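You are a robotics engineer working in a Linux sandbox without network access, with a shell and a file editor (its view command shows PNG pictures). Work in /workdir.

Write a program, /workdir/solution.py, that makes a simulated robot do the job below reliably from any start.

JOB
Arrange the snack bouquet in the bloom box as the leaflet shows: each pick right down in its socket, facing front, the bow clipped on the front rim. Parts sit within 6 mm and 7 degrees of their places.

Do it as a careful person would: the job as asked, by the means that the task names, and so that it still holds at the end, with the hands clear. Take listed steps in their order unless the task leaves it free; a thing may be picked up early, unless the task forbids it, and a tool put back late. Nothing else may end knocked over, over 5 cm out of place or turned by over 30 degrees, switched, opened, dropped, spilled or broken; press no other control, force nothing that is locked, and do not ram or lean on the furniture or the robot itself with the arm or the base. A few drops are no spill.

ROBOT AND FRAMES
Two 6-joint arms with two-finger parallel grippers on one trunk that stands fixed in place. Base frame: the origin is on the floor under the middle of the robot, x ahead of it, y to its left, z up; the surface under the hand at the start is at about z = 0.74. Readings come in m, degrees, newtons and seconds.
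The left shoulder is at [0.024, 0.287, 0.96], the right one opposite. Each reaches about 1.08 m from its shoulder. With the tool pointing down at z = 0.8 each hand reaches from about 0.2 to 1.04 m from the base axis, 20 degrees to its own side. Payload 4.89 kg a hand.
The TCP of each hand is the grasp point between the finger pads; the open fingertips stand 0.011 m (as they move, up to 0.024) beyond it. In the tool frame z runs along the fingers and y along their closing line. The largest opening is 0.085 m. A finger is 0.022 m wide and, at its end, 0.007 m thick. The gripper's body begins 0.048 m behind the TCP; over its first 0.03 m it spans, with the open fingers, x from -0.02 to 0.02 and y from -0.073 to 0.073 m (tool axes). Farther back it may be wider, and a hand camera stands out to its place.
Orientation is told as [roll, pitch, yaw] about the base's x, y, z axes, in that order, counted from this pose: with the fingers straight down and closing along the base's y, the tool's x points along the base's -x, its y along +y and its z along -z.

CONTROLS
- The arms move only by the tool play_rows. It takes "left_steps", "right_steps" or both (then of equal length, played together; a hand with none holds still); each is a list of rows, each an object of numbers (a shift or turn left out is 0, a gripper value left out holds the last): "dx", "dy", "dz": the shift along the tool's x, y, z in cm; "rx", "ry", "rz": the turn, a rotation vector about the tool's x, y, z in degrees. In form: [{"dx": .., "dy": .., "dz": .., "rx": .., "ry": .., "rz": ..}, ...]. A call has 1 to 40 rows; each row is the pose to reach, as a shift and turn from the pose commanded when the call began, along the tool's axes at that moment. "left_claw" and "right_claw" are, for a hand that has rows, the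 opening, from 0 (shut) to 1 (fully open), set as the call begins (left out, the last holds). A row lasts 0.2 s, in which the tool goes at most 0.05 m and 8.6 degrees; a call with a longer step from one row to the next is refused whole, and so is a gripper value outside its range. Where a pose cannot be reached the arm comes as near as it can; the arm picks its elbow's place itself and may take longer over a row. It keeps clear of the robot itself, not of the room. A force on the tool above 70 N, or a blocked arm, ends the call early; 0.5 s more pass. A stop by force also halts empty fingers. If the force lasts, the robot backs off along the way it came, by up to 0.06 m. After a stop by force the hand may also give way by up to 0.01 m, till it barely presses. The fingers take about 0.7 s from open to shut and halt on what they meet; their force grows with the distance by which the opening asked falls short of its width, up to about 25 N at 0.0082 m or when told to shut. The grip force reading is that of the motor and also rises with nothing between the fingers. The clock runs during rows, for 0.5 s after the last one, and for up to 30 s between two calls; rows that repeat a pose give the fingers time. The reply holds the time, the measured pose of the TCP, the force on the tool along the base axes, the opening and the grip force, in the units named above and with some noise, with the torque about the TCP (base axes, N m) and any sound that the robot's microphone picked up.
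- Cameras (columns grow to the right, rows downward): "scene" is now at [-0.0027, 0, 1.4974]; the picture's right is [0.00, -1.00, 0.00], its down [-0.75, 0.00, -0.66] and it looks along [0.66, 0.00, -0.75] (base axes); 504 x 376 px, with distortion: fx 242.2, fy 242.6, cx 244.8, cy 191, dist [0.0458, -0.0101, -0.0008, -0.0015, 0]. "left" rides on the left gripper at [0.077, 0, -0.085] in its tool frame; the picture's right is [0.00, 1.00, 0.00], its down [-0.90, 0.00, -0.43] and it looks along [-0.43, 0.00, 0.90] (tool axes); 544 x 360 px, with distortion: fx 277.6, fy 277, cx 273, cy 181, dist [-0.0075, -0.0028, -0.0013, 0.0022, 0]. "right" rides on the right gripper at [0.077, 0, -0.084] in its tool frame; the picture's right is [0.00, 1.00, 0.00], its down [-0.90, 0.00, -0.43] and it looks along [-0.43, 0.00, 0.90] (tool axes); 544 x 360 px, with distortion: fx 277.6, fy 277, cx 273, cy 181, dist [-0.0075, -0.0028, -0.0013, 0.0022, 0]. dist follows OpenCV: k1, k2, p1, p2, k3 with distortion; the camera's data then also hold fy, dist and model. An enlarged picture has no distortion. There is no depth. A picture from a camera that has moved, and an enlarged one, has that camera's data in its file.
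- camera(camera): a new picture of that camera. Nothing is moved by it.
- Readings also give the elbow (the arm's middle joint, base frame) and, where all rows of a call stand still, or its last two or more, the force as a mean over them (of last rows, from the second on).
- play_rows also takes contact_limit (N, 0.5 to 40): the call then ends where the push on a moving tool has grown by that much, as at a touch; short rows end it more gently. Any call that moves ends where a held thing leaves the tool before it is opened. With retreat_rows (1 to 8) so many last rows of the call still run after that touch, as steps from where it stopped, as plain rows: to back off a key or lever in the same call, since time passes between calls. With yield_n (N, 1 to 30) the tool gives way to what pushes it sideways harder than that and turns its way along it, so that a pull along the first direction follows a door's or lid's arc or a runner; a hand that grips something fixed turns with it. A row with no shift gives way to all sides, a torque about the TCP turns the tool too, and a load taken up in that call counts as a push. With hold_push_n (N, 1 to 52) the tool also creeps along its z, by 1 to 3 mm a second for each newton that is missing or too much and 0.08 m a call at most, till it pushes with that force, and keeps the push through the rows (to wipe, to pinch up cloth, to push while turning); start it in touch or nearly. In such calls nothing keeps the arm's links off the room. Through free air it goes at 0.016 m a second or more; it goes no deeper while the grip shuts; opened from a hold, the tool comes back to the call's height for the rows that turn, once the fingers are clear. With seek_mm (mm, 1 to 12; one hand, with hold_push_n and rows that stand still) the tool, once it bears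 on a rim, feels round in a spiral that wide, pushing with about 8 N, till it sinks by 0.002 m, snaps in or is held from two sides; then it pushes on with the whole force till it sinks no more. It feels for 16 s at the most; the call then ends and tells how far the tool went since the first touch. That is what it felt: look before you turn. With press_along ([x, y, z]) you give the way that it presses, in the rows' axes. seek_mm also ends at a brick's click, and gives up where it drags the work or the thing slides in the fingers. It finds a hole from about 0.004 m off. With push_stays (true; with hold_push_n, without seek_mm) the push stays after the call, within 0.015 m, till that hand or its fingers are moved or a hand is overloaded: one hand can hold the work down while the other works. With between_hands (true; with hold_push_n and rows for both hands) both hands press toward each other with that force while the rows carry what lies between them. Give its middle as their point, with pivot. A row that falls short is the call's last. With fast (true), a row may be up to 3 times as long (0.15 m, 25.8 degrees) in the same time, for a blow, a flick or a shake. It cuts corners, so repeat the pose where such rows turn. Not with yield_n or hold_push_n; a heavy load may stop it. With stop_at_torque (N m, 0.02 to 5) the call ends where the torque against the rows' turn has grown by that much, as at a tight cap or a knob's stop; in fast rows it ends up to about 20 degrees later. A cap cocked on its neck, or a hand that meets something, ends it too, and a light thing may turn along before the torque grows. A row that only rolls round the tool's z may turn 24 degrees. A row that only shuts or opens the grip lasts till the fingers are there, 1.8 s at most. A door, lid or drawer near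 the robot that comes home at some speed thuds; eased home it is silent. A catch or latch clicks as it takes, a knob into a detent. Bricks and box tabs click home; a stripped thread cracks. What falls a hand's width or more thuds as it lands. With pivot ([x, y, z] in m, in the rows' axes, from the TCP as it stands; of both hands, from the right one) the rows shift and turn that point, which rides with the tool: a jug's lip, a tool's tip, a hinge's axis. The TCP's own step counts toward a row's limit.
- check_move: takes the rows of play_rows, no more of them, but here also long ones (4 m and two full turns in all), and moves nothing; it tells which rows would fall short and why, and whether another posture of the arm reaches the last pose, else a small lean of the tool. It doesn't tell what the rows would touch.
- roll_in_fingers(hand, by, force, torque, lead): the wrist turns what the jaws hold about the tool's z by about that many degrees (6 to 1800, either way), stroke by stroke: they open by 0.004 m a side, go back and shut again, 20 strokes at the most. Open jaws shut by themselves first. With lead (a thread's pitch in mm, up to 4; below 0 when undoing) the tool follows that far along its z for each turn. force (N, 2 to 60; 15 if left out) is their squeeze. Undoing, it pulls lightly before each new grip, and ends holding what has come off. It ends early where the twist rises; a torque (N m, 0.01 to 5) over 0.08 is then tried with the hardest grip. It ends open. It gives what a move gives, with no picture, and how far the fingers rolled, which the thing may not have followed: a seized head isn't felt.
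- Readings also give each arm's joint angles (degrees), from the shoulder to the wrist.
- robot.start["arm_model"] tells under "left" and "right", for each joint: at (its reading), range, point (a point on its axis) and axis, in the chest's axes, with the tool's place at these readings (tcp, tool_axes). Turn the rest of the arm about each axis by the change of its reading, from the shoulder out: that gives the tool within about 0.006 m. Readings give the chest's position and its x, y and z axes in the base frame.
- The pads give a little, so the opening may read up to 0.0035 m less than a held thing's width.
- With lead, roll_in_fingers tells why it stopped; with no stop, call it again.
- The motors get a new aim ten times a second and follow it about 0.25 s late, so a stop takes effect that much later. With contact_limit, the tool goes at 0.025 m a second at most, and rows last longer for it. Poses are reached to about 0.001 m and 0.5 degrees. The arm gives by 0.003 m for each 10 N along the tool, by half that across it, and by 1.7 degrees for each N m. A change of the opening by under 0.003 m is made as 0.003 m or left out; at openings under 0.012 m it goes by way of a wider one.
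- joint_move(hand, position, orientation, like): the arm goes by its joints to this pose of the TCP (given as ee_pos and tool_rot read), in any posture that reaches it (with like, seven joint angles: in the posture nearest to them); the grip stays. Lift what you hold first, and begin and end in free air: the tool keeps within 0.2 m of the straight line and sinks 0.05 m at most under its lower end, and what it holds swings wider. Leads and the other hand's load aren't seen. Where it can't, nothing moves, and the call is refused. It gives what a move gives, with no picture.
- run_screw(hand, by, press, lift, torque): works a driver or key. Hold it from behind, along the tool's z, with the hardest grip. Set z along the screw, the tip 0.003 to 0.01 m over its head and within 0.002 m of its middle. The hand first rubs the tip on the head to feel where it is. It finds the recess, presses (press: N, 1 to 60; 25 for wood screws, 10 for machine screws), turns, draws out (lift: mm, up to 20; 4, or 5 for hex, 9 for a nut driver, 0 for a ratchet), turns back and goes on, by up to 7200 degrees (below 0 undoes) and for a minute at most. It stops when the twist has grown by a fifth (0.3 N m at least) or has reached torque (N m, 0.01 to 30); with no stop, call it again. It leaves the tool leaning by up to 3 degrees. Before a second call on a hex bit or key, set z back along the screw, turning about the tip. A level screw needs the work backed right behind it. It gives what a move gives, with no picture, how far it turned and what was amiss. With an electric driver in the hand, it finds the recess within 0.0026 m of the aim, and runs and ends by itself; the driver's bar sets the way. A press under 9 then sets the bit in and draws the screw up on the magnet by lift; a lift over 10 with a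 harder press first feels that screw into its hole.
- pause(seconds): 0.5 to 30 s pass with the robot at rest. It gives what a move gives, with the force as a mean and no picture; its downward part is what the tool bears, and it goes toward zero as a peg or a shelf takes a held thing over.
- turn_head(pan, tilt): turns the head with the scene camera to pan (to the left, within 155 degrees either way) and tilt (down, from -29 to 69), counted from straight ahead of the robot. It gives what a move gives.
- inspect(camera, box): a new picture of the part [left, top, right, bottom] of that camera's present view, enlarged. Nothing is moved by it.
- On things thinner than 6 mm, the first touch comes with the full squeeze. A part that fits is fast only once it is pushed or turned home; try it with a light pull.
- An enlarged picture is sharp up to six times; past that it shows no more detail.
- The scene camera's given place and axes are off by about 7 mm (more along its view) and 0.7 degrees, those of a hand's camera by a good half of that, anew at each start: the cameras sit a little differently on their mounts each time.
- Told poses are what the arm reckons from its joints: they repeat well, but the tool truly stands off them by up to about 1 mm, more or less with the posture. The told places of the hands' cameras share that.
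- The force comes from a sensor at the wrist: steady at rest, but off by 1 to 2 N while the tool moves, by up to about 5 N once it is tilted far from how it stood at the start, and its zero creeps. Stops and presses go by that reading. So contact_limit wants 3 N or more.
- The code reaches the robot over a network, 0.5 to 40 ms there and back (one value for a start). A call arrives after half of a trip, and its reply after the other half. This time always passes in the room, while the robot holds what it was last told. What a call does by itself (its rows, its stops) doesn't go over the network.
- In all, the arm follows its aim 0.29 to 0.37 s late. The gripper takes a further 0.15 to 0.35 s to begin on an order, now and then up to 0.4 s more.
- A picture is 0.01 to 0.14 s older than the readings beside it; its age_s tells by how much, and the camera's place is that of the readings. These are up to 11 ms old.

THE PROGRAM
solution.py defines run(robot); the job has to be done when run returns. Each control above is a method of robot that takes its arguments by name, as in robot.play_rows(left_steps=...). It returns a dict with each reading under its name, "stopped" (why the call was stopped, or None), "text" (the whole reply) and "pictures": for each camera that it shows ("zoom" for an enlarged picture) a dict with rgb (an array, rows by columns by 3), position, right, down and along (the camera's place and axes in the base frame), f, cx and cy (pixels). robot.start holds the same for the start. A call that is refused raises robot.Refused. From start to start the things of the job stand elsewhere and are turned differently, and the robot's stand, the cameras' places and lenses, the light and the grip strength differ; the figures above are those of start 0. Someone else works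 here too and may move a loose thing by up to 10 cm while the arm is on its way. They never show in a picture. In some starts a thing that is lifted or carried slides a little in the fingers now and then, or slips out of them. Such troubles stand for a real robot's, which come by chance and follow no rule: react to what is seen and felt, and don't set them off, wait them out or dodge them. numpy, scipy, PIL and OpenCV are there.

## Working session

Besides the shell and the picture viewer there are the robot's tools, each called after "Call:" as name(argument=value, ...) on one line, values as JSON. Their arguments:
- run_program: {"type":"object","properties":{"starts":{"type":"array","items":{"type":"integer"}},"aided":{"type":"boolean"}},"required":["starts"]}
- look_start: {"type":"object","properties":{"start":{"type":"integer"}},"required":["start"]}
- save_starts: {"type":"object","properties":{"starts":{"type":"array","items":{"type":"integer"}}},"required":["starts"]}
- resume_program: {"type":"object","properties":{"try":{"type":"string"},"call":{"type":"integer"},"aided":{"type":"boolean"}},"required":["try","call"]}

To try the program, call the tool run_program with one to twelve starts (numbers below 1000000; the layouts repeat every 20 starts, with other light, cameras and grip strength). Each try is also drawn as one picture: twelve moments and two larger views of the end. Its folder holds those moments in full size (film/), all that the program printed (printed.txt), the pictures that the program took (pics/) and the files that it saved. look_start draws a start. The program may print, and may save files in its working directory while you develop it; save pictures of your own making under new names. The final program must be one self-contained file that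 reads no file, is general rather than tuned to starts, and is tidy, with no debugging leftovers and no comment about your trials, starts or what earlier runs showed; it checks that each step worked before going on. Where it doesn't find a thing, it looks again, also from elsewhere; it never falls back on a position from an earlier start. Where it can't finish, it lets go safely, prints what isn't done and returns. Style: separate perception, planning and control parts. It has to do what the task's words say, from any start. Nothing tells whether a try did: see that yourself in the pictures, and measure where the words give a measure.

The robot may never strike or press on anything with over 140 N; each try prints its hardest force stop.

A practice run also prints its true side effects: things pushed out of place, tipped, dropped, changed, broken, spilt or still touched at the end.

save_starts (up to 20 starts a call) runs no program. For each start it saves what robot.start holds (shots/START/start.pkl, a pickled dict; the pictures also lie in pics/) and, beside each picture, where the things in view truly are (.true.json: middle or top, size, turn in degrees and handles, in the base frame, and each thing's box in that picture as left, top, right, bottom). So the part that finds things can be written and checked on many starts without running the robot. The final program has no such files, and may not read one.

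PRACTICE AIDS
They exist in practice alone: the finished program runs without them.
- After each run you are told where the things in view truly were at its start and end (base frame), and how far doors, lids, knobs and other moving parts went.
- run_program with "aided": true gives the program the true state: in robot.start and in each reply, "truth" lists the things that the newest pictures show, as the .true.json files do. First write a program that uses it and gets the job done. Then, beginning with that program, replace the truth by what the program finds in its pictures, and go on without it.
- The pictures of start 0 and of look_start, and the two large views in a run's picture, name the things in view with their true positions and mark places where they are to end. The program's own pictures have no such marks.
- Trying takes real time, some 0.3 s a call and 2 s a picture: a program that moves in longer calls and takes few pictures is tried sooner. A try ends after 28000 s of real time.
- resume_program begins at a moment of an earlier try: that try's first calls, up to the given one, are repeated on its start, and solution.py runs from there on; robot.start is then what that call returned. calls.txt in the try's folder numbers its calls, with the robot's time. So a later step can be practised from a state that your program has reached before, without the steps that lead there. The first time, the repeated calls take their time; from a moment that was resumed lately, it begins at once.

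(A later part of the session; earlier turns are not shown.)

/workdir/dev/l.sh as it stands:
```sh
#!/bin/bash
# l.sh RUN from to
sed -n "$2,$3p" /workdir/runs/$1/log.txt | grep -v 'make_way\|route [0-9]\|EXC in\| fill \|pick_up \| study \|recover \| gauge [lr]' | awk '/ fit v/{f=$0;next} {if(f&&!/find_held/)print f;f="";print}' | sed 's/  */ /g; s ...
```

```bash
cd /workdir && sed -n 1,420p src/50_control*
```

```text
# ======================================================================================
# Control
# ======================================================================================

ROW_KEYS = "dx", "dy", "dz", "rx", "ry", "rz"
TOUCH, FIRM = 4.0, 35.0  # newtons
EMPTY = 0.3 * MM  # shut fingers with nothing between them read less
TRIES = 8
NUDGES = np.array([(0, 0), (0, 0), (0, 1.5), (0, -1.5), (1.5, 0), (-1.5, 0)]) * MM


class Bump(Trouble):
    """A hand has met something where the way was thought to be free."""


class Eye(Camera):
    """A camera of the robot."""

    def __init__(self, robot, name):
        super().__init__()
        self.robot, self.name = robot, name
        picture = robot.start["pictures"][name]
        self.f, self.centre = picture["f"], np.array([picture["cx"], picture["cy"]])
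        self.size = np.array(picture["rgb"].shape[1::-1])
        self.balanced(picture["rgb"])

    def view(self, directions, known, slack=0.4 * MM):
        """An enlarged picture that takes in the directions, which are given in the camera's frame."""
        pixels = np.clip(self.f * directions[:, :2] / np.maximum(directions[:, 2:], 0.01) + self.centre, 0, self.size)
        size = self.size * np.clip((np.ptp(pixels, axis=0) / self.size).max(), 0.2, 1)
        corner = np.clip((pixels.min(0) + pixels.max(0) - size) / 2, 0, self.size - size)
        reply = self.robot.inspect(camera=self.name, box=[int(round(v)) for v in (*corner, *corner + size)])
        return View(reply["pictures"]["zoom"], self, known, slack)


class Hand:
    """One arm with its gripper and camera."""

    def __init__(self, robot, side):
        self.robot, self.side, self.arm, self.eye = robot, side, Arm(side), Eye(robot, side)
        self.home, self.trail = shift(0.4, 0.62 * self.arm.sign, 1.12) @ DOWN, []
        self.read(robot.start)

    def read(self, reply):
        axes = Rotation.from_euler("xyz", reply[f"{self.side}_tool_rot"], degrees=True).as_matrix()
        self.pose = pose(reply[f"{self.side}_ee_pos"], axes) @ DOWN
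        self.gap = reply[f"{self.side}_finger_gap"]

    def solids(self, tool=None, gap=None):
        tool = self.pose if tool is None else tool
        links = self.arm.links.at(self.arm.frames(np.nan_to_num(self.arm.joints(tool)))[:4])
        return links + gripper(self.gap if gap is None else gap).at(tool)

    def view(self, points, margin, known, slack=0.4 * MM):
        local = apply(inv(self.pose @ CAMERA @ self.eye.mount), points)
        return self.eye.view((local[:, None] + CORNERS * (margin, margin, 0)).reshape(-1, 3), known, slack)

    def play(self, tools, **options):
        """Go through the tool poses, a row for each; True if a touch has ended the move."""
        steps = untwist(inv(self.pose) @ tools) * np.repeat((100, 180 / np.pi), 3)
        rows = [dict(zip(ROW_KEYS, step)) for step in steps.tolist()]
        try:
            reply = self.robot.play_rows(**{f"{self.side}_steps": rows + rows[-1:]}, **options)
        except self.robot.Refused as refusal:
            raise Trouble(str(refusal)) from refusal
        self.read(reply)
        why = reply["stopped"]
        if why and "as much as was asked" not in why:
            raise Trouble(why) if "left the tool" in why else Bump(why)
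        return bool(why)

    def fingers(self, gap):
        self.play(np.repeat(self.pose[None], 3, 0), **{f"{self.side}_claw": min(gap / FULL_GAP, 1.0)})

    def is_empty(self):
        self.fingers(0)
        return self.gap < EMPTY

    def swing(self, q, pace):
        """Go straight in the joints, easing off and on, and never fast downward."""
        start = self.arm.joints(self.pose)
        self.trail.append(start)
        tools = self.arm.tool(np.linspace(start, q, 41))
        length, angle = apart(tools[:-1], tools[1:])
        rows = 40 * max(length.max() / 0.042 / pace, angle.max() / 7.6 / pace, -np.diff(tools[:, 2, 3]).min() / 0.02)
        calls = int(rows // 35) + 1
        speeds = np.convolve(np.ones(int(rows / calls) + 1), np.ones(3))
        for call in range(calls):
            self.play(self.arm.tool(start + np.outer(call + speeds.cumsum() / speeds.sum(), q - start) / calls))

    def line(self, tool):
        self.play(between(self.pose, tool))

    def feel(self, tool, step, force=TOUCH):
        """Go straight and slowly; True if a touch has ended the move."""
        return self.play(between(self.pose, tool, step), contact_limit=force)

    def pause(self, seconds):
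        reply = self.robot.pause(seconds=seconds)
        self.read(reply)
        return reply

    def force(self):
        return np.array(self.pause(1.5)[f"{self.side}_contact_force"])

    def bear_down(self, force, step=(0, 0, 0)):
        """Press straight down from where the tool touches, and keep that up through a level step."""
        way = placed(np.outer(np.clip(np.linspace(-0.4, 1, 32), 0, 1), step), self.pose[None])
        self.play(way, hold_push_n=force, press_along=(-self.pose[2, :3]).tolist())

    def is_caught(self, free):
        """Whether what is held resists a light pull; free is the force on it in free air."""
        slack = 0
        while slack < 4:
            push = (self.force() - free) @ UP
            if push < -1.5:
                return True
            slack += 1 if push < 1 else 0.3
            self.line(pose(UP * (1 + max(push, 0) / 4) * MM) @ self.pose)
        return False

    def settle(self, tool):
        """Take out what is left of the error at a pose."""
        for _ in range(2):
            distance, angle = apart(self.pose, tool)
            if distance > 0.3 * MM or angle > 0.12:
                self.line(tool)


class Job:
    def __init__(self, robot):
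        self.robot, self.head = robot, Eye(robot, "scene")
        self.hands = [Hand(robot, "left"), Hand(robot, "right")]
        self.world = World(self.hands)
        self.surfaces = []

    # ---- moving ----

    def move(self, hand, tool, first=True):
        """Take the hand to a pose, round all that is known; out of a tight spot it first feels its way."""
        for force in (6, 10):
            if self.world.as_it_is(hand).room(hand.arm.joints(hand.pose[None]), 0)[0] < -0.003:
                self.ease_out(hand, UP, force)
        for _ in range(2):
            for q in self.find_way(hand, tool, first)[1:]:
                hand.swing(q, 0.8 if self.world.load(hand) else 1.0)
            if apart(hand.pose, tool)[0] < 0.005:
                return
        raise Bump(f"the {hand.side} hand did not get where it was sent")

    def find_way(self, hand, tool, first):
        """The postures on a free way to a pose; for a hand that goes first, the other one makes way if it has to."""
        world, other = self.world, self.world.other(hand)
        route = plan_route(world, hand, tool, [(0.15, 120), (0.1, 300)])
        if route is None and first and not world.load(other):
            with contextlib.suppress(NoWay):
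                self.move(other, other.home, first=False)
        if route is None:
            route = plan_route(world, hand, tool, [(0.1, 300), (0.05, 400), (0.0, 400)])
        if route is None:
            raise NoWay(f"no free way for the {hand.side} hand")
        return route

    def ease_out(self, hand, liked, force):
        hand.feel(plan_exit(self.world, hand, liked), 3.5 * MM, force)

    def rest(self, hand):
        if apart(hand.pose, hand.home)[0] > 0.01:
            self.move(hand, hand.home)

    def make_way_for(self, hand):
        other = self.world.other(hand)
        if not self.world.load(other):
            self.rest(other)

    def open_to(self, hand, gap):
        """Set the opening of an empty hand, where its fingers have room for that."""
        if abs(gap - hand.gap) > 0.002:
            mover = self.world.mover(hand, gap, load=jaws(max(gap, hand.gap)))
            if mover.room(hand.arm.joints(hand.pose[None]), 0.01)[0] < 0.004:
                self.rest(hand)
            hand.fingers(gap)

    def arms(self):
        return join(hand.solids() for hand in self.hands).grown(0.0015)

    def nearest_hand(self, place):
        free = [hand for hand in self.hands if not self.world.load(hand)]
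        return min(free, key=lambda hand: np.linalg.norm(hand.arm.base[:2, 3] - place[:2]))

    # ---- looking ----

    def look_round(self, hand, points, margin, known, count, tilts, distances, screen=Solids()):
        """Pictures of the points from several sides, past the screen and what is known to stand round them."""
        world = self.world
        self.make_way_for(hand)
        self.open_to(hand, FULL_GAP)
        views = []
        for tool in viewpoints(world.as_it_is(hand), points, known + screen + world.clutter, count, tilts, distances):
            self.move(hand, tool)
            views.append(hand.view(points, margin, known + self.arms()))
        if len(views) < 2:
            raise NoWay("no place to look from")
        return views

    def overview(self, pan, tilt):
        self.robot.turn_head(pan=pan, tilt=tilt)
        return self.head.view(CORNERS[1::2] * (0.6, 0.4, 1), self.arms())

    def find_stands(self):
        """Where the box and the racks stand, roughly."""
        world, places = self.world, on_table(np.arange(0.3, 1.1, 0.008), np.arange(-0.7, 0.7, 0.008))
        stands = [Thing(BOX, np.eye(4))] + [Thing(model, np.eye(4)) for model, _ in RACKS]
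        parts = [Thing(kind, seat, rack) for rack, (_, seats) in zip(stands[1:], RACKS) for kind, seat in seats]
        wanted = list(stands)
        for pan, tilt in ((0, 50), (22, 50), (-22, 50), (0, 40), (0, 62)):
            view = self.overview(pan, tilt)
            for stand in list(wanted):
                stand.local, score = find_stand([view], stand.model, [p for p in parts if p.carrier is stand], places)
                if score > 0.1:
                    wanted.remove(stand)
            if not wanted:
                world.box, world.racks, world.parts = stands[0], stands[1:], parts
                return
        raise Trouble(f"the {wanted[0].model.name} is not to be seen")

    def find_room(self):
        self.world.bare = bare_places(self.overview(0, 60), self.world.things(*self.hands))

    def scan(self, rack):
        """Three pictures a little apart, for what else stands round the rack and the box."""
        hand, behind = self.nearest_hand(rack.pose[:3, 3]), rack.pose[:3, 1]
        target = (rack.pose + self.world.box.pose)[:3, 3] / 2 + 0.1 * behind + 0.12 * UP
        heading = np.degrees(np.arctan2(behind[1], behind[0]))
        tools = sights(target, heading + np.array([0, -20, 20]), (45, 35), (0.5, 0.56))
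        tools = tools[:, None] @ CAMERA @ placed(np.array([(0, 0, 0), (0.04, 0, 0), (0, -0.04, 0)])) @ inv(CAMERA)
        cost = self.world.carrier(hand).strain(tools, 0.02, 0.04) + 0.1 * np.arange(len(tools))
        views = []
        for tool in tools[cost.argmin()]:
            self.move(hand, tool)
            views.append(hand.eye.view(CORNERS[1::2], self.arms()))
        self.surfaces.append((views[0], surface_points(views)))
        self.rest(hand)

    def map_clutter(self, tolerance):
        points = np.concatenate([apply(view.pose, local) for view, local in self.surfaces])
        points = points[points[:, 2] > TABLE + 0.035]
        beside = self.world.things(*self.hands).distance(points * (1, 1, 0) + UP * TABLE) > tolerance
        self.world.clutter = columns_under(points[beside])

    def calibrate(self, hand):
        """How the hand's camera sits on its mount, and where the box stands, from all round the box."""
        box = self.world.box
        for _ in range(2):
            views = self.look_round(hand, apply(box.pose, ring(95, 56, 60)), 0.03,
                                    self.world.things(box, *self.hands), 6, (10, 25, 40), (0.24, 0.3, 0.36))
            guess, _ = find_stand(views, BOX, [], around(box.pose[:3, 3], 0.12, 0.008))
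            found = fit(views, BOX.solids, guess, spread_of(0.01, 3) * LEVEL, 0.008, spread_of(0.005, 0.4))
            box.local = found.pose
            if found.share > 0.55:
                hand.eye.mount = hand.eye.mount @ found.mount
                return
        raise Trouble("the box does not look as it should")

    def examine(self, rack):
        """Where a rack stands, from close by."""
        points = apply(rack.pose, ring(83, 110, 30))
        views = self.look_round(self.nearest_hand(rack.pose[:3, 3]), points, 0.1, Solids(), 3, (25, 40), (0.36, 0.42))
        self.locate(rack, views, 0.04)

    def search_for(self, stand, views, radius):
        heading = np.degrees(np.arctan2(stand.pose[1, 0], stand.pose[0, 0]))
        return find_stand(views, stand.model, self.world.load(stand), around(stand.pose[:3, 3], radius, 0.008),
                          heading + np.arange(-48, 49, 4))

    def locate(self, stand, views, radius):
        """Set the pose of the box or a rack from pictures; with a radius, it is first searched for that far.

        False if the pictures take in too little of it.
        """
        guess = self.search_for(stand, views, radius)[0] if radius else stand.pose
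        solids = stand.model.solids + self.world.cargo(stand).grown(0.002).blank()
        found = fit(views, solids, guess, spread_of(0.003, 1) * LEVEL, 0.004 if radius else 0.002)
        if found.visible < 40 and not radius:
            return False
        stand.doubted = found.share < 0.4
        if stand.doubted:
            raise Trouble(f"the {stand.model.name} is not where it was")
        stand.local = found.pose
        return True

    def lose(self, part):
        part.pass_to(None)
        self.world.parts.remove(part)
        self.world.missing.append(part)

    def regain(self, kind, place):
        """Enter a missing part at the place where it has been found."""
        world, part = self.world, Thing(kind, place)
        world.missing.remove(min(world.missing, key=lambda lost: (lost.model is not kind, apart(lost.pose, place)[0])))
        world.parts.append(part)
        tops = world.clutter.poses[:, :3, 3] + world.clutter.halves * UP
        world.clutter = world.clutter[part.solids().distance(tops) > 0.02]
        if kind is BOW and straddles_rim(inv(world.box.pose) @ place):
            part.pass_to(world.box)
        return part

    def spot(self, views, kind, place, radius, *without):
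        """The pose of a part that the pictures show lying near the place, or None."""
        world = self.world
        if kind is BOW:
            found, score = find_on_rim(views, world.box.pose @ RIM)
            if score > 0.17:
                return found
        alike = join(part.solids() for part in world.parts if part not in without) + world.things().only("socket", "holder")
        views = [view.masked(alike.grown(0.002)) for view in views]
        found, score = find_bow(views, place, radius) if kind is BOW else find_loose(views, kind, place, radius)
        return found if score > 0.15 else None

    def survey(self):
        for hand in self.hands:
            self.rest(hand)
        self.find_stands()
        self.find_room()
        self.surfaces = []
        for rack in self.world.racks:
            self.scan(rack)
        self.map_clutter(0.04)
        for hand in self.hands:
            self.calibrate(hand)
        for rack in self.world.racks:
            self.examine(rack)
        self.map_clutter(0.02)

    def find_again(self, stand):
        """Find the box or a rack after it has been moved."""
        for hand in self.hands:
            self.park(hand)
        place = stand.pose[:3, 3]
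        view = self.overview(float(np.degrees(np.arctan2(place[1], place[0]))), 50)
        found, score = self.search_for(stand, [view], 0.15)
        if score > 0.03:
            stand.local = found
        hand = self.nearest_hand(place)
        self.locate(stand, self.look_round(hand, stand.solids().corners(), 0.06, Solids(), 3, (15, 30), (0.42, 0.5)), 0.1)
        self.world.bare = self.world.bare[np.argsort(stand.solids().distance(self.world.bare) < 0.055, kind="stable")]

    def watch(self, hand, stand):
        """Set the pose of the box or a rack from where the hand is; False if too little of it is in sight."""
        known = self.world.things(stand, *self.hands) + self.arms() + self.world.cargo(hand).at(hand.pose).grown(0.003)
        return self.locate(stand, [hand.view(stand.solids().corners(), 0.01, known)], 0)

    def hover(self, hand, tool, stand):
        """Go high over a tool pose, and see from there that the box or the rack is in its place."""
        self.make_way_for(hand)
        self.move(hand, above(self.world, hand, tool, stand))
        if not self.watch(hand, stand):
            self.find_again(stand)
            self.make_way_for(hand)

    def hunt(self, kind):
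        """Look for a missing part, where it was last and then all over the table."""
        world = self.world
        last = [np.array([*part.pose[:2, 3], TABLE]) for part in world.missing[::-1] if part.model is kind]
        last.append(world.box.pose[:3, 3] + 0.04 * UP)
        others = on_table((0.36, 0.56, 0.76), (-0.4, -0.2, 0, 0.2, 0.4))
        for place in last + sorted(others, key=lambda other: np.linalg.norm(other - last[0])):
            with contextlib.suppress(NoWay):
                views = self.look_round(self.nearest_hand(place), place + ring(70, 70, 5), 0.1, Solids(), 3,
                                        (25, 12, 45), (0.34, 0.42), world.things(*self.hands))
                found = self.spot(views, kind, place, 0.17)
                found = None if found is None else self.study(kind, found)
                if found is not None:
                    self.regain(kind, found)
                    return
        print(f"The {kind.name} is nowhere to be seen.")

    def recover(self, kind, tip):
        """Find a part that has got away; a pick may have fallen into a socket, and stand there."""
        world = self.world
        near = [Thing(kind, seat, stand) for stand, seat in world.open_sockets()
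                if kind is not BOW and np.linalg.norm((stand.pose @ seat)[:2, 3] - tip[:2]) < 0.05]
        if near:
            points, screen = np.vstack([signs_of(part) for part in near]), world.things(*self.hands)
            views = self.look_round(self.nearest_hand(tip), points, 0.025, Solids(), 3, (35, 50), (0.3, 0.36), screen)
            found = find_standing(views, kind, np.array([part.pose for part in near]), screen)
            if found is not None:
                self.regain(kind, found).pass_to(min(near, key=lambda part: apart(part.pose, found)[0]).carrier)
                return
        self.hunt(kind)

    def study(self, kind, guess, *without):
        """The pose of a loose part from close by, once two looks agree on it; None if it is not there."""
        screen = self.world.things(*without, *self.hands)
        for _ in range(3):
            points = apply(guess, np.vstack([kind.foot, kind.head]))
            views = self.look_round(self.nearest_hand(points.mean(0)), points, 0.03, Solids(), 3,
                                    (38, 50, 26, 14), (0.24, 0.3, 0.36), screen)
            before, guess = guess, self.spot(views, kind, points.mean(0), 0.08, *without)
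            if guess is None:
                break
            if kind is not BOW:
                solids = kind.solids + screen.grown(-0.001).at(inv(guess)).blank()
                found = fit(views, solids, guess, spread_of(0.003, (4, 4, 3)), 0.003, step=MM)
                guess = found.pose if found.share > 0.4 else guess
            distance, angle = apart(before, guess)
            if distance < 0.02 and angle < 60:
                return guess
        return None

    def gauge(self, hand, part):
        """Measure how the part sits in the fingers, with the cameras of both hands."""
        helper, kind = self.world.other(hand), part.model
        points, views = apply(part.pose, np.vstack([kind.foot, kind.head])), []
        for tool in gauge_views(self.world, hand, kind, hand.pose, part.pose)[1]:
            self.move(helper, tool)
            views.append(helper.view(points, 0.02, self.arms(), MM))
        if len(views) < 2:
```

```bash
cd /workdir && sed -n 421,810p src/50_control*
```

```text
            raise NoWay(f"no room to look at the {kind.name} in the hand")
        hand.pause(0.5)
        found = find_held(views + [hand.view(points, 0.02, self.arms())], part, hand.pose, hand.gap)
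        if found is None:
            raise NoWay(f"the {kind.name} is not to be seen in the hand")
        part.local = inv(hand.pose) @ found

    def audit(self):
        """Look from several sides at what has newly been put in the box, and go after what does not stand there."""
        world, box = self.world, self.world.box
        self.go_after()
        parts = [part for part in world.load(box) if part.home and not part.checked]
        if not parts:
            return
        points = np.vstack([apply(box.pose, ring(95, 56, 69))] + [signs_of(part) for part in parts])
        views = self.look_round(self.nearest_hand(box.pose[:3, 3]), points, 0.03, world.things(box, *self.hands), 4,
                                (35, 50), (0.34, 0.42), world.things(*parts, *self.hands))
        self.locate(box, views, 0)
        for part in parts:
            part.checked = presence(views, part, world.things(part, *self.hands)) > 0.5
        self.go_after([part for part in parts if not part.checked])

    def go_after(self, parts=()):
        """Find the box and the racks if they are in doubt, and then these parts and others that have got away."""
        for part in parts:
            self.lose(part)
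            part.doubted = True
        for stand in self.world.stands():
            if stand.doubted:
                self.find_again(stand)
        for part in [part for part in self.world.missing if part.doubted]:
            part.doubted = False
            self.recover(part.model, part.pose[:3, 3])

    # ---- handling ----

    def grasp(self, hand, part, grip, width, pinched=False):
        """From a little way off, close the fingers on a part; at its very end they may touch what it lies on."""
        goal = part.pose @ grip
        part.misses += 1
        if hand.feel(goal, 2 * MM):
            if apart(hand.pose, goal)[0] > 0.008:
                raise Trouble(f"the fingers met something on their way to the {part.model.name}")
            hand.line(hand.pose @ shift(z=fingertip(hand.gap) - fingertip(width)))
        hand.fingers(0)
        if not max(width - 0.008, EMPTY) < hand.gap < width + 0.009:
            raise Trouble(f"the fingers did not close on the {part.model.name}")
        part.pass_to(hand)
        part.misses, part.pinched = 0, pinched

    def take(self, hand, part, grip):
        """Take a part by its head, and draw it out of where it stands or leans."""
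        stand, kind, axis = part.carrier, part.model, way_out(part.model, part.pose)
        self.make_way_for(hand)
        if stand:
            self.open_to(hand, FULL_GAP)
            self.hover(hand, backed_off(part.pose @ grip, axis, LIFT), stand)
            if kind is BOW:
                part.local = inv(stand.pose) @ find_on_post(hand.view(signs_of(part), 0.06, self.arms()), part.pose)
        self.open_to(hand, kind.opening)
        self.move(hand, backed_off(part.pose @ grip, axis, LIFT))
        try:
            self.grasp(hand, part, grip, kind.thickness)
        except Trouble:
            gone = hand.gap < EMPTY
            self.withdraw(hand, kind.opening, axis)
            if stand:
                self.hover(hand, hand.pose, stand)
                if gone:
                    self.lose(part)
            raise
        if stand:
            hand.feel(pose(axis * LIFT) @ hand.pose, 4 * MM, 12)
        else:
            self.lift(hand, part, unit(axis + 1.1 * UP))

    def lift(self, hand, part, liked):
        """Take a loose part into the open, and see that what it lay at has stayed in its place."""
        stands = self.world.stands_at(part)
        self.ease_out(hand, liked, 10)
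        for stand in stands:
            self.watch(hand, stand)

    def pick_up(self, part, seat):
        """Lift a loose part: by its head if the fingers get round that well, or else with a pinch, for which it may
        first have to be drawn into the open."""
        world, kind = self.world, part.model
        for _ in range(3):
            found = self.study(kind, part.pose, part)
            if found is None:
                self.lose(part)
                raise Trouble(f"the {kind.name} is not where it lay")
            part.local = found
            cost, hand, grip = plan_fetch(world, part, seat)
            rescue = None if cost + 3 * part.misses < 8 else plan_rescue(world, part, seat)
            if rescue:
                return self.pinch(part, *rescue)
            drag = None if min(cost, abs(cost - DETOUR)) + 3 * part.misses < 14 else plan_drag(world, part)
            if drag:
                self.drag(part, *drag)
            elif np.isfinite(cost):
                return self.take(hand, part, grip)
            else:
                break
        raise NoWay(f"no way to pick up the {kind.name} where it lies")

    def drag(self, part, hand, tool, step):
        self.make_way_for(hand)
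        self.open_to(hand, 0)
        self.move(hand, pose(UP * 0.03) @ tool)
        part.misses += 1
        if hand.feel(pose(UP * -0.015) @ tool, MM):
            hand.bear_down(6, step)
        hand.feel(pose(UP * 0.03) @ hand.pose, 4 * MM, 20)

    def pinch(self, part, hand, grip, width, opening):
        world, tool = self.world, part.pose @ grip
        self.make_way_for(hand)
        self.open_to(hand, opening)
        self.move(hand, tool @ shift(z=-LIFT))
        view = hand.view(signs_of(part), 0.04, self.arms())
        if presence([view], part, world.things(part, *self.hands)) < 0.25 and not part.misses:
            part.misses += 1
            raise Trouble(f"the {part.model.name} is not where it lay")
        try:
            self.grasp(hand, part, grip, width, pinched=True)
        except Trouble:
            self.withdraw(hand, opening, -tool[:3, 2])
            raise
        self.lift(hand, part, -tool[:3, 2])

    def hand_over(self, giver, part, seat):
        """Give a pinched part to the other hand, which takes it by its head."""
        world, kind, taker = self.world, part.model, self.world.other(giver)
        grips, costs = box_grips(world, taker, part, seat)
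        _, place = plan_meeting(world, giver, kind, inv(part.local), grips, costs)
        if place is None or part.misses > 1:
            raise NoWay(f"no way to pass the {kind.name} from hand to hand")
        self.move(giver, place @ inv(part.local))
        if kind is not BOW:
            self.gauge(giver, part)
        cost, grip = plan_taking(world, giver, kind, giver.pose, part.pose, grips, costs, room=MM)
        if np.isinf(cost):
            raise NoWay(f"the {kind.name} has slid too far in the fingers")
        self.open_to(taker, kind.opening)
        self.move(taker, backed_off(part.pose @ grip, part.pose[:3, 2], LIFT))
        try:
            self.grasp(taker, part, grip, kind.thickness)
        except Trouble:
            self.withdraw(taker, kind.opening, part.pose[:3, 2])
            raise
        self.withdraw(giver, giver.gap + 0.02, -giver.pose[:3, 2])
        self.rest(giver)

    def push_in(self, hand, part, tool):
        """Push a pick from just over its socket right down; False if it stops short, or finds nothing that drags on it."""
        axis, halfway = part.pose[:3, 2], part.model.way_in[2][2, 3]

        def left():
            return (hand.pose - tool(0))[:3, 3] @ axis

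        free = hand.force() @ axis
        if hand.feel(tool(halfway), MM, 10) and left() > halfway + 0.005:
            return False
        if hand.force() @ axis - free < 1.5:
            hand.feel(tool(halfway / 2), MM, 10)
            push = hand.force() @ axis - free
            hand.line(tool(left() + 0.005))
            pull = free - hand.force() @ axis
            if push + pull < 1.5 or pull < 0.2 * push:
                return False
        for force in (9, 16, 28):
            before = left()
            hand.feel(tool(-0.009), MM, force)
            if left() < 0.0015 or before - MM < left() < 0.004:
                break
        return left() < 0.008

    def clip_on(self, hand, part, tool):
        """Push the bow down on the rim as far as the grip holds; False if its clip does not take the rim."""
        free = hand.force()
        hand.feel(tool(part.model.way_in[2][2, 3]), MM, FIRM)
        return hand.is_caught(free)

    def press_home(self, bow, seat):
        """Press the bow right down on the rim with the shut fingertips, no harder than it takes."""
        box = self.world.box
        hand, press = plan_press(self.world, bow, seat)

        def tool(offset):
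            return box.pose @ pose(offset) @ press

        self.open_to(hand, 0)
        self.hover(hand, tool(BEFORE_PRESS), box)
        self.move(hand, tool(BEFORE_PRESS))
        hand.feel(tool(BEFORE_PRESS * UP), 2 * MM, 6)
        for force in (15, 28, 40, 50):
            touched = hand.feel(tool(-0.022 * UP), MM, force if force <= 40 else TOUCH)
            if force > 40:
                hand.bear_down(force)
            left = (hand.pose - box.pose @ press)[2, 3]
            if left < 0.0025:
                break
        hand.feel(pose(UP * 0.008) @ hand.pose, 2 * MM, 40)
        hand.feel(tool(BEFORE_PRESS), 3 * MM, 20)
        if not touched or left < -0.006:
            self.go_after([bow])
        if not -0.006 <= left < 0.004:
            raise Trouble("the bow did not go home")
        bow.local, bow.home = seat, True

    def set_in(self, hand, part, seat):
        """Take the held part to its seat and let it go there."""
        world, kind, box = self.world, part.model, self.world.box
        clear, over, _ = (shift(*NUDGES[part.misses % len(NUDGES)]) @ T for T in kind.way_in)

        def tool(offset):
            return box.pose @ seat @ offset @ inv(part.local)

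        def lowered(height):
            return tool(shift(*over[:2, 3], height))

        self.move(hand, plan_station(world, hand, part, tool(clear)))
        self.gauge(hand, part)
        if kind is BOW and abs(part.local[1, 2]) > np.sin(np.radians(MOST_SKEW)):
            raise NoWay("the bow sits too much askew in the fingers to be pushed on")
        if np.isinf(world.mover(hand, hand.gap).strain(np.array([[tool(over), lowered(0)]]), -0.0035)):
            raise NoWay(f"no room to put the {kind.name} in as it is held")
        gauged = hand.gap
        self.hover(hand, tool(clear), box)
        self.move(hand, tool(clear))
        self.watch(hand, box)
        if abs(hand.gap - gauged) > MM:
            raise Trouble(f"the {kind.name} has slid in the fingers")
        blocked = all(hand.feel(tool(over), 2 * MM, force) for force in (TOUCH, 6)) and apart(hand.pose, tool(over))[0] > 0.003
        if not blocked:
            hand.settle(tool(over))
        if blocked or not (self.clip_on if kind is BOW else self.push_in)(hand, part, lowered):
            part.misses += 1
            if not blocked:
                hand.feel(tool(over), 2 * MM, 30)
            hand.feel(tool(clear), 2 * MM, 10)
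            raise Trouble(f"the {kind.name} did not go into its seat")
        part.carrier, part.home = box, kind is not BOW
        part.local = seat if part.home else seat @ shift(z=0.012)
        self.withdraw(hand, kind.opening, part.pose[:3, 2])

    def withdraw(self, hand, opening, up):
        """Open the fingers and draw them back."""
        hand.fingers(opening)
        hand.feel(backed_off(hand.pose, up, LIFT), 4 * MM, 6)

    def park(self, hand):
        """Take a hand out of the way; one that holds a part stays over the table."""
        if self.world.load(hand):
            place = self.world.bare[0] + (0, 0.1 * hand.arm.sign, hand.pose[2, 3] - TABLE)
            self.move(hand, above(self.world, hand, pose(place, hand.pose[:3, :3]), self.world.racks[1]))
        else:
            self.rest(hand)

    def lay_down(self, hand, part):
        """Lower a held part onto bare table and let it go."""
        self.make_way_for(hand)
        tool = plan_laying(self.world, hand, part)
        self.move(hand, pose(UP * LIFT) @ tool)
        hand.feel(tool, 2 * MM)
        self.lose(part)
        self.withdraw(hand, hand.gap + 0.016, UP)

    # ---- the job ----

    def held(self):
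        return [part for hand in self.hands for part in self.world.load(hand)]

    def attempt(self, action, *arguments):
        """The trouble that an action meets, or None."""
        try:
            action(*arguments)
        except Trouble as trouble:
            self.take_stock(trouble)
            return trouble
        return None

    def take_stock(self, trouble):
        """After a trouble, make sure of what is held and of where things stand."""
        for _ in range(3):
            print(f"Trouble: {trouble}.")
            for stand in self.world.stands():
                stand.doubted |= isinstance(trouble, Bump)
            try:
                return self.go_after([part for part in self.held() if part.carrier.is_empty()])
            except Trouble as further:
                trouble = further

    def persist(self, action, *arguments):
        """Whether an action goes through within a few attempts."""
        return any(self.attempt(action, *arguments) is None for _ in range(3))

    def fetch(self, kind, seat, choice):
        """Get a part of the kind into a hand: first one that is astray in or at the box, then from a rack, then a loose one."""
        world = self.world
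        plans = [(*plan_fetch(world, part, seat), part) for part in world.waiting(kind) if part.carrier]

        def order(plan):
            return world.box not in world.stands_at(plan[3]), plan[0]

        plans = sorted((plan for plan in plans if np.isfinite(plan[0])), key=order)[:1]
        plans = sorted(plans + [(np.inf, None, None, part) for part in world.waiting(kind) if not part.carrier], key=order)
        if not plans:
            raise NoWay(f"no grip takes the {kind.name} to its place")
        _, hand, grip, part = plans[choice % len(plans)]
        if hand:
            self.take(hand, part, grip)
        else:
            self.pick_up(part, seat)

    def fill(self, kind, seat, choice):
        """Fill one seat, going on from where things stand."""
        self.go_after()
        for part in self.held():
            if part.model is not kind:
                self.lay_down(part.carrier, part)
        if not (self.held() or kind is BOW and self.world.waiting(BOW)[0].carrier is self.world.box):
            self.fetch(kind, seat, choice)
        for part in self.held():
            if part.pinched:
                self.hand_over(part.carrier, part, seat)
            self.set_in(part.carrier, part, seat)
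        if kind is BOW:
            self.press_home(*self.world.waiting(BOW), seat)

    def empty_seats(self, step):
        return [(kind, seat) for kind, seat in step if not any(part.home and part.local is seat for part in self.world.parts)]

    def let_go(self):
        for _ in range(3):
            for part in self.held():
                self.attempt(self.lay_down, part.carrier, part)

    def work_on(self, step, searching):
        """Fill a step's empty seats; picks that are not at hand are searched for, or else left for later."""
        for kind, seat in self.empty_seats(step):
            stuck = 0
            for choice in range(TRIES):
                if not self.empty_seats([(kind, seat)]):
                    break
                if searching and not self.world.waiting(kind):
                    self.persist(self.hunt, kind)
                if not self.world.waiting(kind):
                    break
                stuck = stuck + 1 if isinstance(self.attempt(self.fill, kind, seat, choice), NoWay) else 0
                if stuck > 1 and not self.held():
                    break
                if stuck > 1:
                    self.let_go()
                    stuck = 0
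            self.let_go()

    def complete(self, step):
        self.work_on(step, searching=False)
        for _ in range(2):
            self.work_on(step, searching=True)
            self.persist(self.audit)
            if not self.empty_seats(step):
                break

    def arrange(self):
        """Do the steps in their order; then try once more what could not be done in its turn."""
        if self.persist(self.survey):
            for step in LEAFLET + LEAFLET:
                if self.empty_seats(step):
                    self.complete(step)

    def finish(self):
        """Leave the hands empty and clear, and tell what is not done."""
        self.let_go()
        for hand in self.hands:
            self.attempt(self.rest, hand)
        for number, step in enumerate(LEAFLET, 1):
            for kind, _ in self.empty_seats(step):
                print(f"Not done: in step {number}, one {kind.name} is not in its place.")


def run(robot):
    job = Job(robot)
    try:
        job.arrange()
    finally:
        job.finish()
```

```bash
cd /workdir && bash dev/l.sh 032_start95 500 990 130 | head -260
```

```text
 2104 find_loose v169-171 money -> (<[191. -34. 744.] -91> 0.345) 
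 2124 find_loose v172-174 money -> (<[190. -33. 743.] -91> 0.325) 
 2124 fit v172-174 -> Fit([192.38 -32.44 741.73] -92.2 sh 0.78 n 129) 
 2141 find_loose v175-177 money -> (<[190. -33. 743.] -91> 0.323) 
 2141 fit v175-177 -> Fit([193.34 -32.93 742.78] -91.2 sh 0.85 n 123) 
 2141 plan_rescue money -> (right <[ 0. -20. 39.] -90> 0.008 0.022) 
 2141 pinch money right
 2153 presence v178-178 money -> 0.983 
 2159 touch, left [-0.34 0.14 2.27] F [-0.2, 0.0, -0.4] gap 0.0215
 2162 closed right 8.1 27.8 [-0.5, -0.5, -0.1]
 2162 ease_out right
 2166 hand_over right money
 2195 find_held v179-181 money -> <[ 367. -145. 790.] -1> 
 2195 gauge moved [ -3.25 2.43 -11. ] [0.35 5.03 1.59] gap 8.1
 2213 closed left 5.5 27.7 [1.1, -1.9, 2.5]
 2223 set_in left money
 2243 find_held v182-184 money -> <[372. -73. 812.] -122> 
 2243 gauge moved [ 1.57 0.92 11.75] [-0.34 -4.87 -1.84] gap 5.2
 2259 fit v186-186 -> Fit([479.76 85.14 740. ] 162.8 sh 0.74 n 217) 
 2265 force [ 1.5 -0.1 1.2]
 2270 touch, left [ 0. -0.58 9.74] F [1.8, -0.4, 2.5] gap 0.0052
Trouble: the money did not go into its seat.
 2276 closed left 5.2 27.9 [1.0, -0.3, 1.0]
 2276 set_in left money
 2289 find_held v187-189 money -> <[369. -36. 841.] -149> 
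 2289 gauge moved [1.7 0.17 1.34] [-0.01 -0.54 0.53] gap 5.2
 2304 fit v191-191 -> Fit([479.65 84.87 740. ] 162.8 sh 0.78 n 225) 
 2310 force [ 1.3 -0.4 0.6]
 2315 touch, left [0.66 0.46 7.23] F [2.6, 0.9, 2.8] gap 0.0052
Trouble: the money did not go into its seat.
 2321 closed left 5.2 27.9 [0.4, -0.5, 0.2]
 2321 set_in left money
 2337 find_held v192-194 money -> <[369. -70. 842.] -150> 
 2337 gauge moved [-0.11 -0.01 2.54] [ 0.12 -0.06 0.17] gap 5.2
 2350 fit v196-196 -> Fit([479.33 84.59 740. ] 162.7 sh 0.76 n 224) 
 2356 force [1.9 0. 2. ]
 2361 touch, left [0.75 0.6 6.48] F [1.7, -0.5, 1.8] gap 0.0052
Trouble: the money did not go into its seat.
 2368 closed left 5.2 27.5 [1.0, -0.3, 0.1]
 2368 set_in left money
 2383 find_held v197-199 money -> <[ 369. -106. 804.] -150> 
 2383 gauge moved [0.59 0.23 3.36] [-0.06 -0.26 -0.14] gap 5.2
 2397 fit v201-201 -> Fit([478.83 84.3 740. ] 162.5 sh 0.75 n 228) 
 2404 force [ 1.5 -0.9 1. ]
 2409 touch, left [0.9 0.31 7.81] F [1.5, -0.1, 3.5] gap 0.0052
Trouble: the money did not go into its seat.
 2415 closed left 5.2 28.3 [1.4, -0.9, 0.8]
 2415 set_in left money
 2431 find_held v202-204 money -> <[ 336. -104. 803.] -150> 
 2431 gauge moved [0.44 0.23 2.82] [ 0.02 -0.04 0.21] gap 5.2
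 2446 fit v206-206 -> Fit([478.74 83.55 740. ] 162.4 sh 0.73 n 217) 
 2452 force [ 1.3 -0.5 1.4]
 2456 touch, left [-0.64 -0.06 11.82] F [2.1, -0.5, 3.2] gap 0.0052
Trouble: the money did not go into its seat.
 2462 closed left 5.2 27.5 [2.0, -0.4, -0.4]
 2462 set_in left money
 2478 find_held v207-209 money -> <[ 367. -109. 803.] -120> 
 2478 gauge moved [ 3.78 -0.27 2.48] [ 0.06 -1.41 -0.21] gap 5.2
 2493 fit v211-211 -> Fit([479.01 83.47 740. ] 162.6 sh 0.77 n 261) 
 2500 force [ 0.8 -0.4 1.2]
 2505 touch, left [ 0.87 -0.16 6.76] F [0.8, 0.1, 2.7] gap 0.0052
Trouble: the money did not go into its seat.
 2512 closed left 5.2 27.4 [1.1, -0.2, 0.4]
 2512 set_in left money
 2528 find_held v212-214 money -> <[ 369. -106. 802.] -149> 
 2528 gauge moved [ 1.06 -0.31 2.15] [-0.13 -0.3 1.7 ] gap 5.2
 2542 fit v216-216 -> Fit([478.74 83.35 740. ] 162.5 sh 0.85 n 259) 
 2549 force [ 1.4 -0.6 0.6]
 2557 force [0.9 0.7 8.8]
 2562 touch, left [0.14 0.18 7.92] F [1.9, 0.3, 2.1] gap 0.0052
 2567 hunt money
 2593 find_loose v217-219 money -> (<[247. -56. 921.] -114> 0.014) 
 2623 find_loose v220-222 money -> (<[482. 55. 743.] 57> 0.138) 
 2644 find_loose v223-225 money -> (<[516. 60. 737.] -135> 0.038) 
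 2667 find_loose v226-228 money -> (<[ 399. -387. 867.] -71> 0.023) 
 2685 find_loose v229-231 money -> (<[325. 124. 901.] 76> 0.007) 
 2715 find_loose v232-234 money -> (<[686. -3. 777.] -138> 0.208) 
 2736 find_loose v235-237 money -> (<[687. 11. 760.] -139> 0.223) 
 2736 fit v235-237 -> Fit([684.22 9.19 762.95] -142.9 sh 0.55 n 170) 
 2755 DROP fake bump
Trouble: injected bump.
 2755 find_again bloom box
 2755 park left
 2763 park right
 2764 find_stand v239-239 bloom box -> (<[468. 98. 740.] 162> 0.012) 
 2780 find_stand v240-242 bloom box -> (<[478. 84. 740.] 161> 0.012) 
 2780 fit v240-242 -> Fit([478.59 83. 740. ] 162.2 sh 0.74 n 585) 
 2780 find_again flower rack
 2780 park left
 2786 park right
 2787 find_stand v243-243 flower rack -> (<[ 556. -206. 740.] -95> 0.741) 
 2799 find_stand v244-246 flower rack -> (<[ 552. -221. 740.] -91> 0.614) 
 2799 fit v244-246 -> Fit([ 552.27 -220.62 740. ] -93.8 sh 0.95 n 815) 
 2799 find_again snack rack
 2799 park left
 2799 park right
 2805 find_stand v247-247 snack rack -> (<[490. 355. 740.] -87> 0.818) 
 2816 find_stand v248-250 snack rack -> (<[499. 346. 740.] -88> 0.869) 
 2816 fit v248-250 -> Fit([498.31 341.08 740. ] -87.9 sh 0.94 n 848) 
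 2836 find_loose v251-253 money -> (<[683. 14. 758.] -150> 0.234) 
 2836 fit v251-253 -> Fit([681.74 11.95 761.57] -148.7 sh 0.44 n 214) 
 2836 plan_rescue money -> (right <[-14. 6. 26.] -71> 0.008 0.022) [3s]
 2836 pinch money right
 2862 presence v254-254 money -> 0.365 
 2865 touch, left [ 0.03 -0.22 26.34] F [-0.3, 0.2, -2.5] gap 0.0215
Trouble: the fingers met something on their way to the money.
 2898 find_loose v255-257 money -> (<[686. 16. 754.] -149> 0.246) 
 2898 fit v255-257 -> Fit([683.33 14.73 757.02] -148.0 sh 0.44 n 214) 
 2898 plan_rescue money -> (right <[-14. 6. 32.] -73> 0.008 0.022) 
 2898 pinch money right
 2922 presence v258-258 money -> 0.364 
 2925 touch, left [-0.52 -0.01 27.5 ] F [-0.7, 0.0, -2.6] gap 0.0215
Trouble: the fingers met something on their way to the money.
 2955 find_loose v259-261 money -> (<[692. 12. 753.] -147> 0.240) 
 2955 fit v259-261 -> Fit([691.02 11.74 756.67] -147.0 sh 0.60 n 180) 
 2955 plan_rescue money -> (right <[-16. 7. 38.] -68> 0.008 0.022) 
 2955 pinch money right
 2977 presence v262-262 money -> 0.470 
 2985 closed right 4.1000000000000005 23.7 [-0.3, -0.5, -2.6]
 2985 ease_out right
 2988 fit v263-263 -> Fit([478.59 83. 740. ] 162.2 sh 0.00 n 13) 
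 2988 hand_over right money
 3009 find_held v264-266 money -> <[ 384. -218. 897.] 171> 
 3009 gauge moved [-11.78 6.13 15.53] [ 1.06 1.6 -20.43] gap 4.1000000000000005
 3026 closed left 3.2 22.9 [0.8, -0.3, 2.7]
 3036 set_in left money
 3041 STOP stopped in row 8 (left hand): the held thing left the tool; the commanded pose is now the measured one
 3041 SOUND thud
Trouble: stopped in row 8 (left hand): the held thing left the tool; the commanded pose is now the measured one.
 3042 closed left 0.0 22.7 [2.3, 0.3, 1.3]
 3042 lose money
 3042 hunt money
 3068 find_loose v267-269 money -> (<[ 381. -145. 741.] -176> 0.175) 
 3085 find_loose v270-272 money -> (<[ 382. -145. 739.] -176> 0.285) 
 3085 fit v270-272 -> Fit([ 381.9 -147.29 741.98] -176.2 sh 0.98 n 135) 
 3101 find_loose v273-275 money -> (<[ 382. -147. 741.] -176> 0.284) 
 3101 fit v273-275 -> Fit([ 381.97 -147.38 742.01] -176.2 sh 0.98 n 129) 
 3101 plan_rescue money -> (right <[ -2. -19. 32.] 82> 0.008 0.022) 
 3101 pinch money right
 3108 presence v276-276 money -> 0.932 
 3114 touch, left [ 0.43 -0.09 3.21] F [-0.8, -1.0, -0.6] gap 0.022
 3117 closed right 8.1 27.6 [-1.0, -1.0, 0.2]
 3117 ease_out right
 3120 hand_over right money
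 3120 route None 0.15 1.0s [30. 30.]
 3155 find_held v277-279 money -> <[ 516. -167. 834.] 26> 
 3155 gauge moved [ 0.3 0.55 -0.47] [-0.06 -0.44 -5.7 ] gap 8.1
 3175 closed left 1.2 20.3 [2.0, -1.3, 2.3]
 3186 set_in left money
 3204 find_held v280-282 money -> <[384. -5. 809.] -143> 
 3204 gauge moved [-28.59 -19.51 8.73] [-6.89 14.93 7.64] gap 1.2
 3215 fit v283-283 -> Fit([478.99 84.36 740. ] 162.2 sh 0.01 n 307) 
Trouble: the bloom box is not where it was.
 3217 closed left 1.2 20.5 [2.6, -0.1, 0.9]
 3217 find_again bloom box
 3217 park left
 3219 park right
 3220 find_stand v284-284 bloom box -> (<[422. 91. 740.] 174> 0.003) 
 3238 find_stand v285-287 bloom box -> (<[400. 19. 740.] 96> 0.019) 
 3238 fit v285-287 -> Fit([399.76 23.08 740. ] 96.0 sh 0.81 n 420) 
 3238 set_in left money
 3238 route None 0.15 0.0s [ 16.44 -61.52]
 3238 route None 0.1 0.0s [ 16.44 -61.52]
 3263 find_held v288-290 money -> <[347. -63. 835.] -84> 
 3263 gauge moved [-78.75 13.52 31.1 ] [ 3.15 17.71 5.24] gap 2.0
 3282 fit v291-291 -> Fit([397.37 21.89 740. ] 96.4 sh 0.04 n 77) 
Trouble: the bloom box is not where it was.
 3283 closed left 1.2 20.5 [2.4, -0.1, 0.5]
 3283 find_again bloom box
 3283 park left
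 3285 park right
 3286 find_stand v292-292 bloom box -> (<[375. 27. 740.] 84> 0.007) 
 3303 find_stand v293-295 bloom box -> (<[381. 14. 740.] 87> 0.030) 
 3303 fit v293-295 -> Fit([380.74 11.36 740. ] 84.9 sh 0.86 n 632) 
 3303 set_in left money
 3303 route None 0.15 0.0s [ 28.02 -10.2 ]
 3303 route None 0.1 0.0s [ 28.02 -10.2 ]
 3327 find_held v296-298 money -> <[ 360. -187. 775.] -180> 
 3327 gauge moved [ 9.93 11.62 -25.08] [ 6.87 -3.38 0.56] gap 1.2
 3341 fit v299-299 -> Fit([380.35 10.7 740. ] 84.9 sh 0.86 n 127) 
 3341 route None 0.15 1.0s [30. 16.17]
 3351 fit v300-300 -> Fit([380.93 10.45 740. ] 85.0 sh 0.81 n 93) 
 3358 force [2.3 0.2 1.6]
 3362 touch, left [-5.4 -0.62 10.06] F [2.0, 1.1, 1.8] gap 0.0012
Trouble: the money did not go into its seat.
 3368 closed left 1.2 20.8 [1.2, -0.8, 0.4]
 3368 set_in left money
 3368 route None 0.15 0.7s [15.79 30. ]
 3368 route None 0.1 2.5s [15.79 30. ]
 3373 route None 0.1 2.4s [15.79 30. ]
 3373 route None 0.05 5.3s [15.79 30. ]
Trouble: the right hand did not get where it was sent.
 3407 closed left 1.2 20.3 [1.6, -1.0, 2.6]
 3407 find_again bloom box
 3407 park left
 3413 park right
 3418 find_stand v302-302 bloom box -> (<[375. 29. 740.] 86> 0.004) 
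 3435 find_stand v303-305 bloom box -> (<[380. 8. 740.] 85> 0.049) 
 3435 fit v303-305 -> Fit([380.91 11.42 740. ] 84.9 sh 0.77 n 513) 
 3435 find_again flower rack
 3435 park left
 3438 park right
 3443 find_stand v306-306 flower rack -> (<[ 559. -208. 740.] -94> 0.554) 
 3455 find_stand v307-309 flower rack -> (<[ 552. -221. 740.] -91> 0.611) 
 3455 fit v307-309 -> Fit([ 552.23 -220.66 740. ] -93.8 sh 0.95 n 811) 
 3455 find_again snack rack
 3455 park left
 3457 park right
 3463 find_stand v310-310 snack rack -> (<[489. 355. 740.] -87> 0.831) 
Trouble: no place to look from.
 3472 closed left 1.2 21.0 [1.2, -0.8, 1.8]
 3472 find_again snack rack
 3472 park left
 3474 park right
 3483 find_stand v312-312 snack rack -> (<[489. 354. 740.] -87> 0.836) 
Trouble: no place to look from.
 3492 closed left 1.2 20.4 [2.2, -1.1, 2.3]
 3492 find_again snack rack
 3492 park left
 3494 park right
 3502 find_stand v314-314 snack rack -> (<[488. 353. 740.] -86> 0.836) 
 3511 lay_down left money
 3535 lose money
 3540 audit 
 3540 find_again snack rack
 3540 park left
 3547 park right
 3548 find_stand v316-316 snack rack -> (<[489. 354. 740.] -87> 0.815) 
 3561 find_stand v317-319 snack rack -> (<[499. 345. 740.] -88> 0.871) 
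 3578 fit v320-323 -> Fit([380.54 11.02 740. ] 84.9 sh 0.82 n 833) 
 3578 presence v320-323 money -> 0.552 
 3578 presence v320-323 money -> 0.964 
 3578 hunt money
 3598 find_loose v324-326 money -> (<[ 247. -306. 741.] -30> 0.347) 
 3616 find_loose v327-329 money -> (<[ 247. -307. 740.] -30> 0.385) 
 3616 fit v327-329 -> Fit([ 248.31 -304.84 742. ] -29.1 sh 0.95 n 126) 
 3634 find_loose v330-332 money -> (<[ 247. -307. 741.] -29> 0.371) 
 3634 fit v330-332 -> Fit([ 248.25 -304.81 741.73] -29.2 sh 0.97 n 126) 
 3634 plan_rescue money -> (right <[ -1. -22. 39.] -92> 0.008 0.022) 
 3634 pinch money right
 3646 presence v333-333 money -> 0.963 
 3652 touch, left [0.4 0.53 2.39] F [-0.8, -0.3, -0.6] gap 0.022
 3655 closed right 8.1 28.1 [-1.0, -0.6, -0.8]
 3655 ease_out right
 3659 hand_over right money
 3680 find_held v334-336 money -> <[ 370. -282. 801.] -1> 
 3680 gauge moved [ 0.39 0.52 -0.12] [ 0.3 -0.09 -1.12] gap 8.1
 3697 closed left 1.2 20.6 [1.1, -0.3, 1.9]
 3706 set_in left money
 3732 find_held v337-339 money -> <[440. -34. 912.] 150> 
 3732 gauge moved [ 0.49 -0.85 1.6 ] [-0.3 0.03 0.13] gap 1.2
 3746 fit v341-341 -> Fit([380.64 10.94 740. ] 84.9 sh 0.67 n 201) 
 3753 force [ 0.7 -0.5 2.3]
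 3760 force [ 1.5 -0.8 3.3]
 3765 force [0.7 0.3 3.7]
 3768 force [ 0.9 -0.6 -0.5]
 3771 touch, left [ 0.03 -0.39 10.8 ] F [0.2, 0.3, 2.4] gap 0.0012
 3780 audit 
 3795 fit v342-345 -> Fit([380.58 11.3 740. ] 84.8 sh 0.76 n 717) 
 3795 presence v342-345 money -> 0.843 
```

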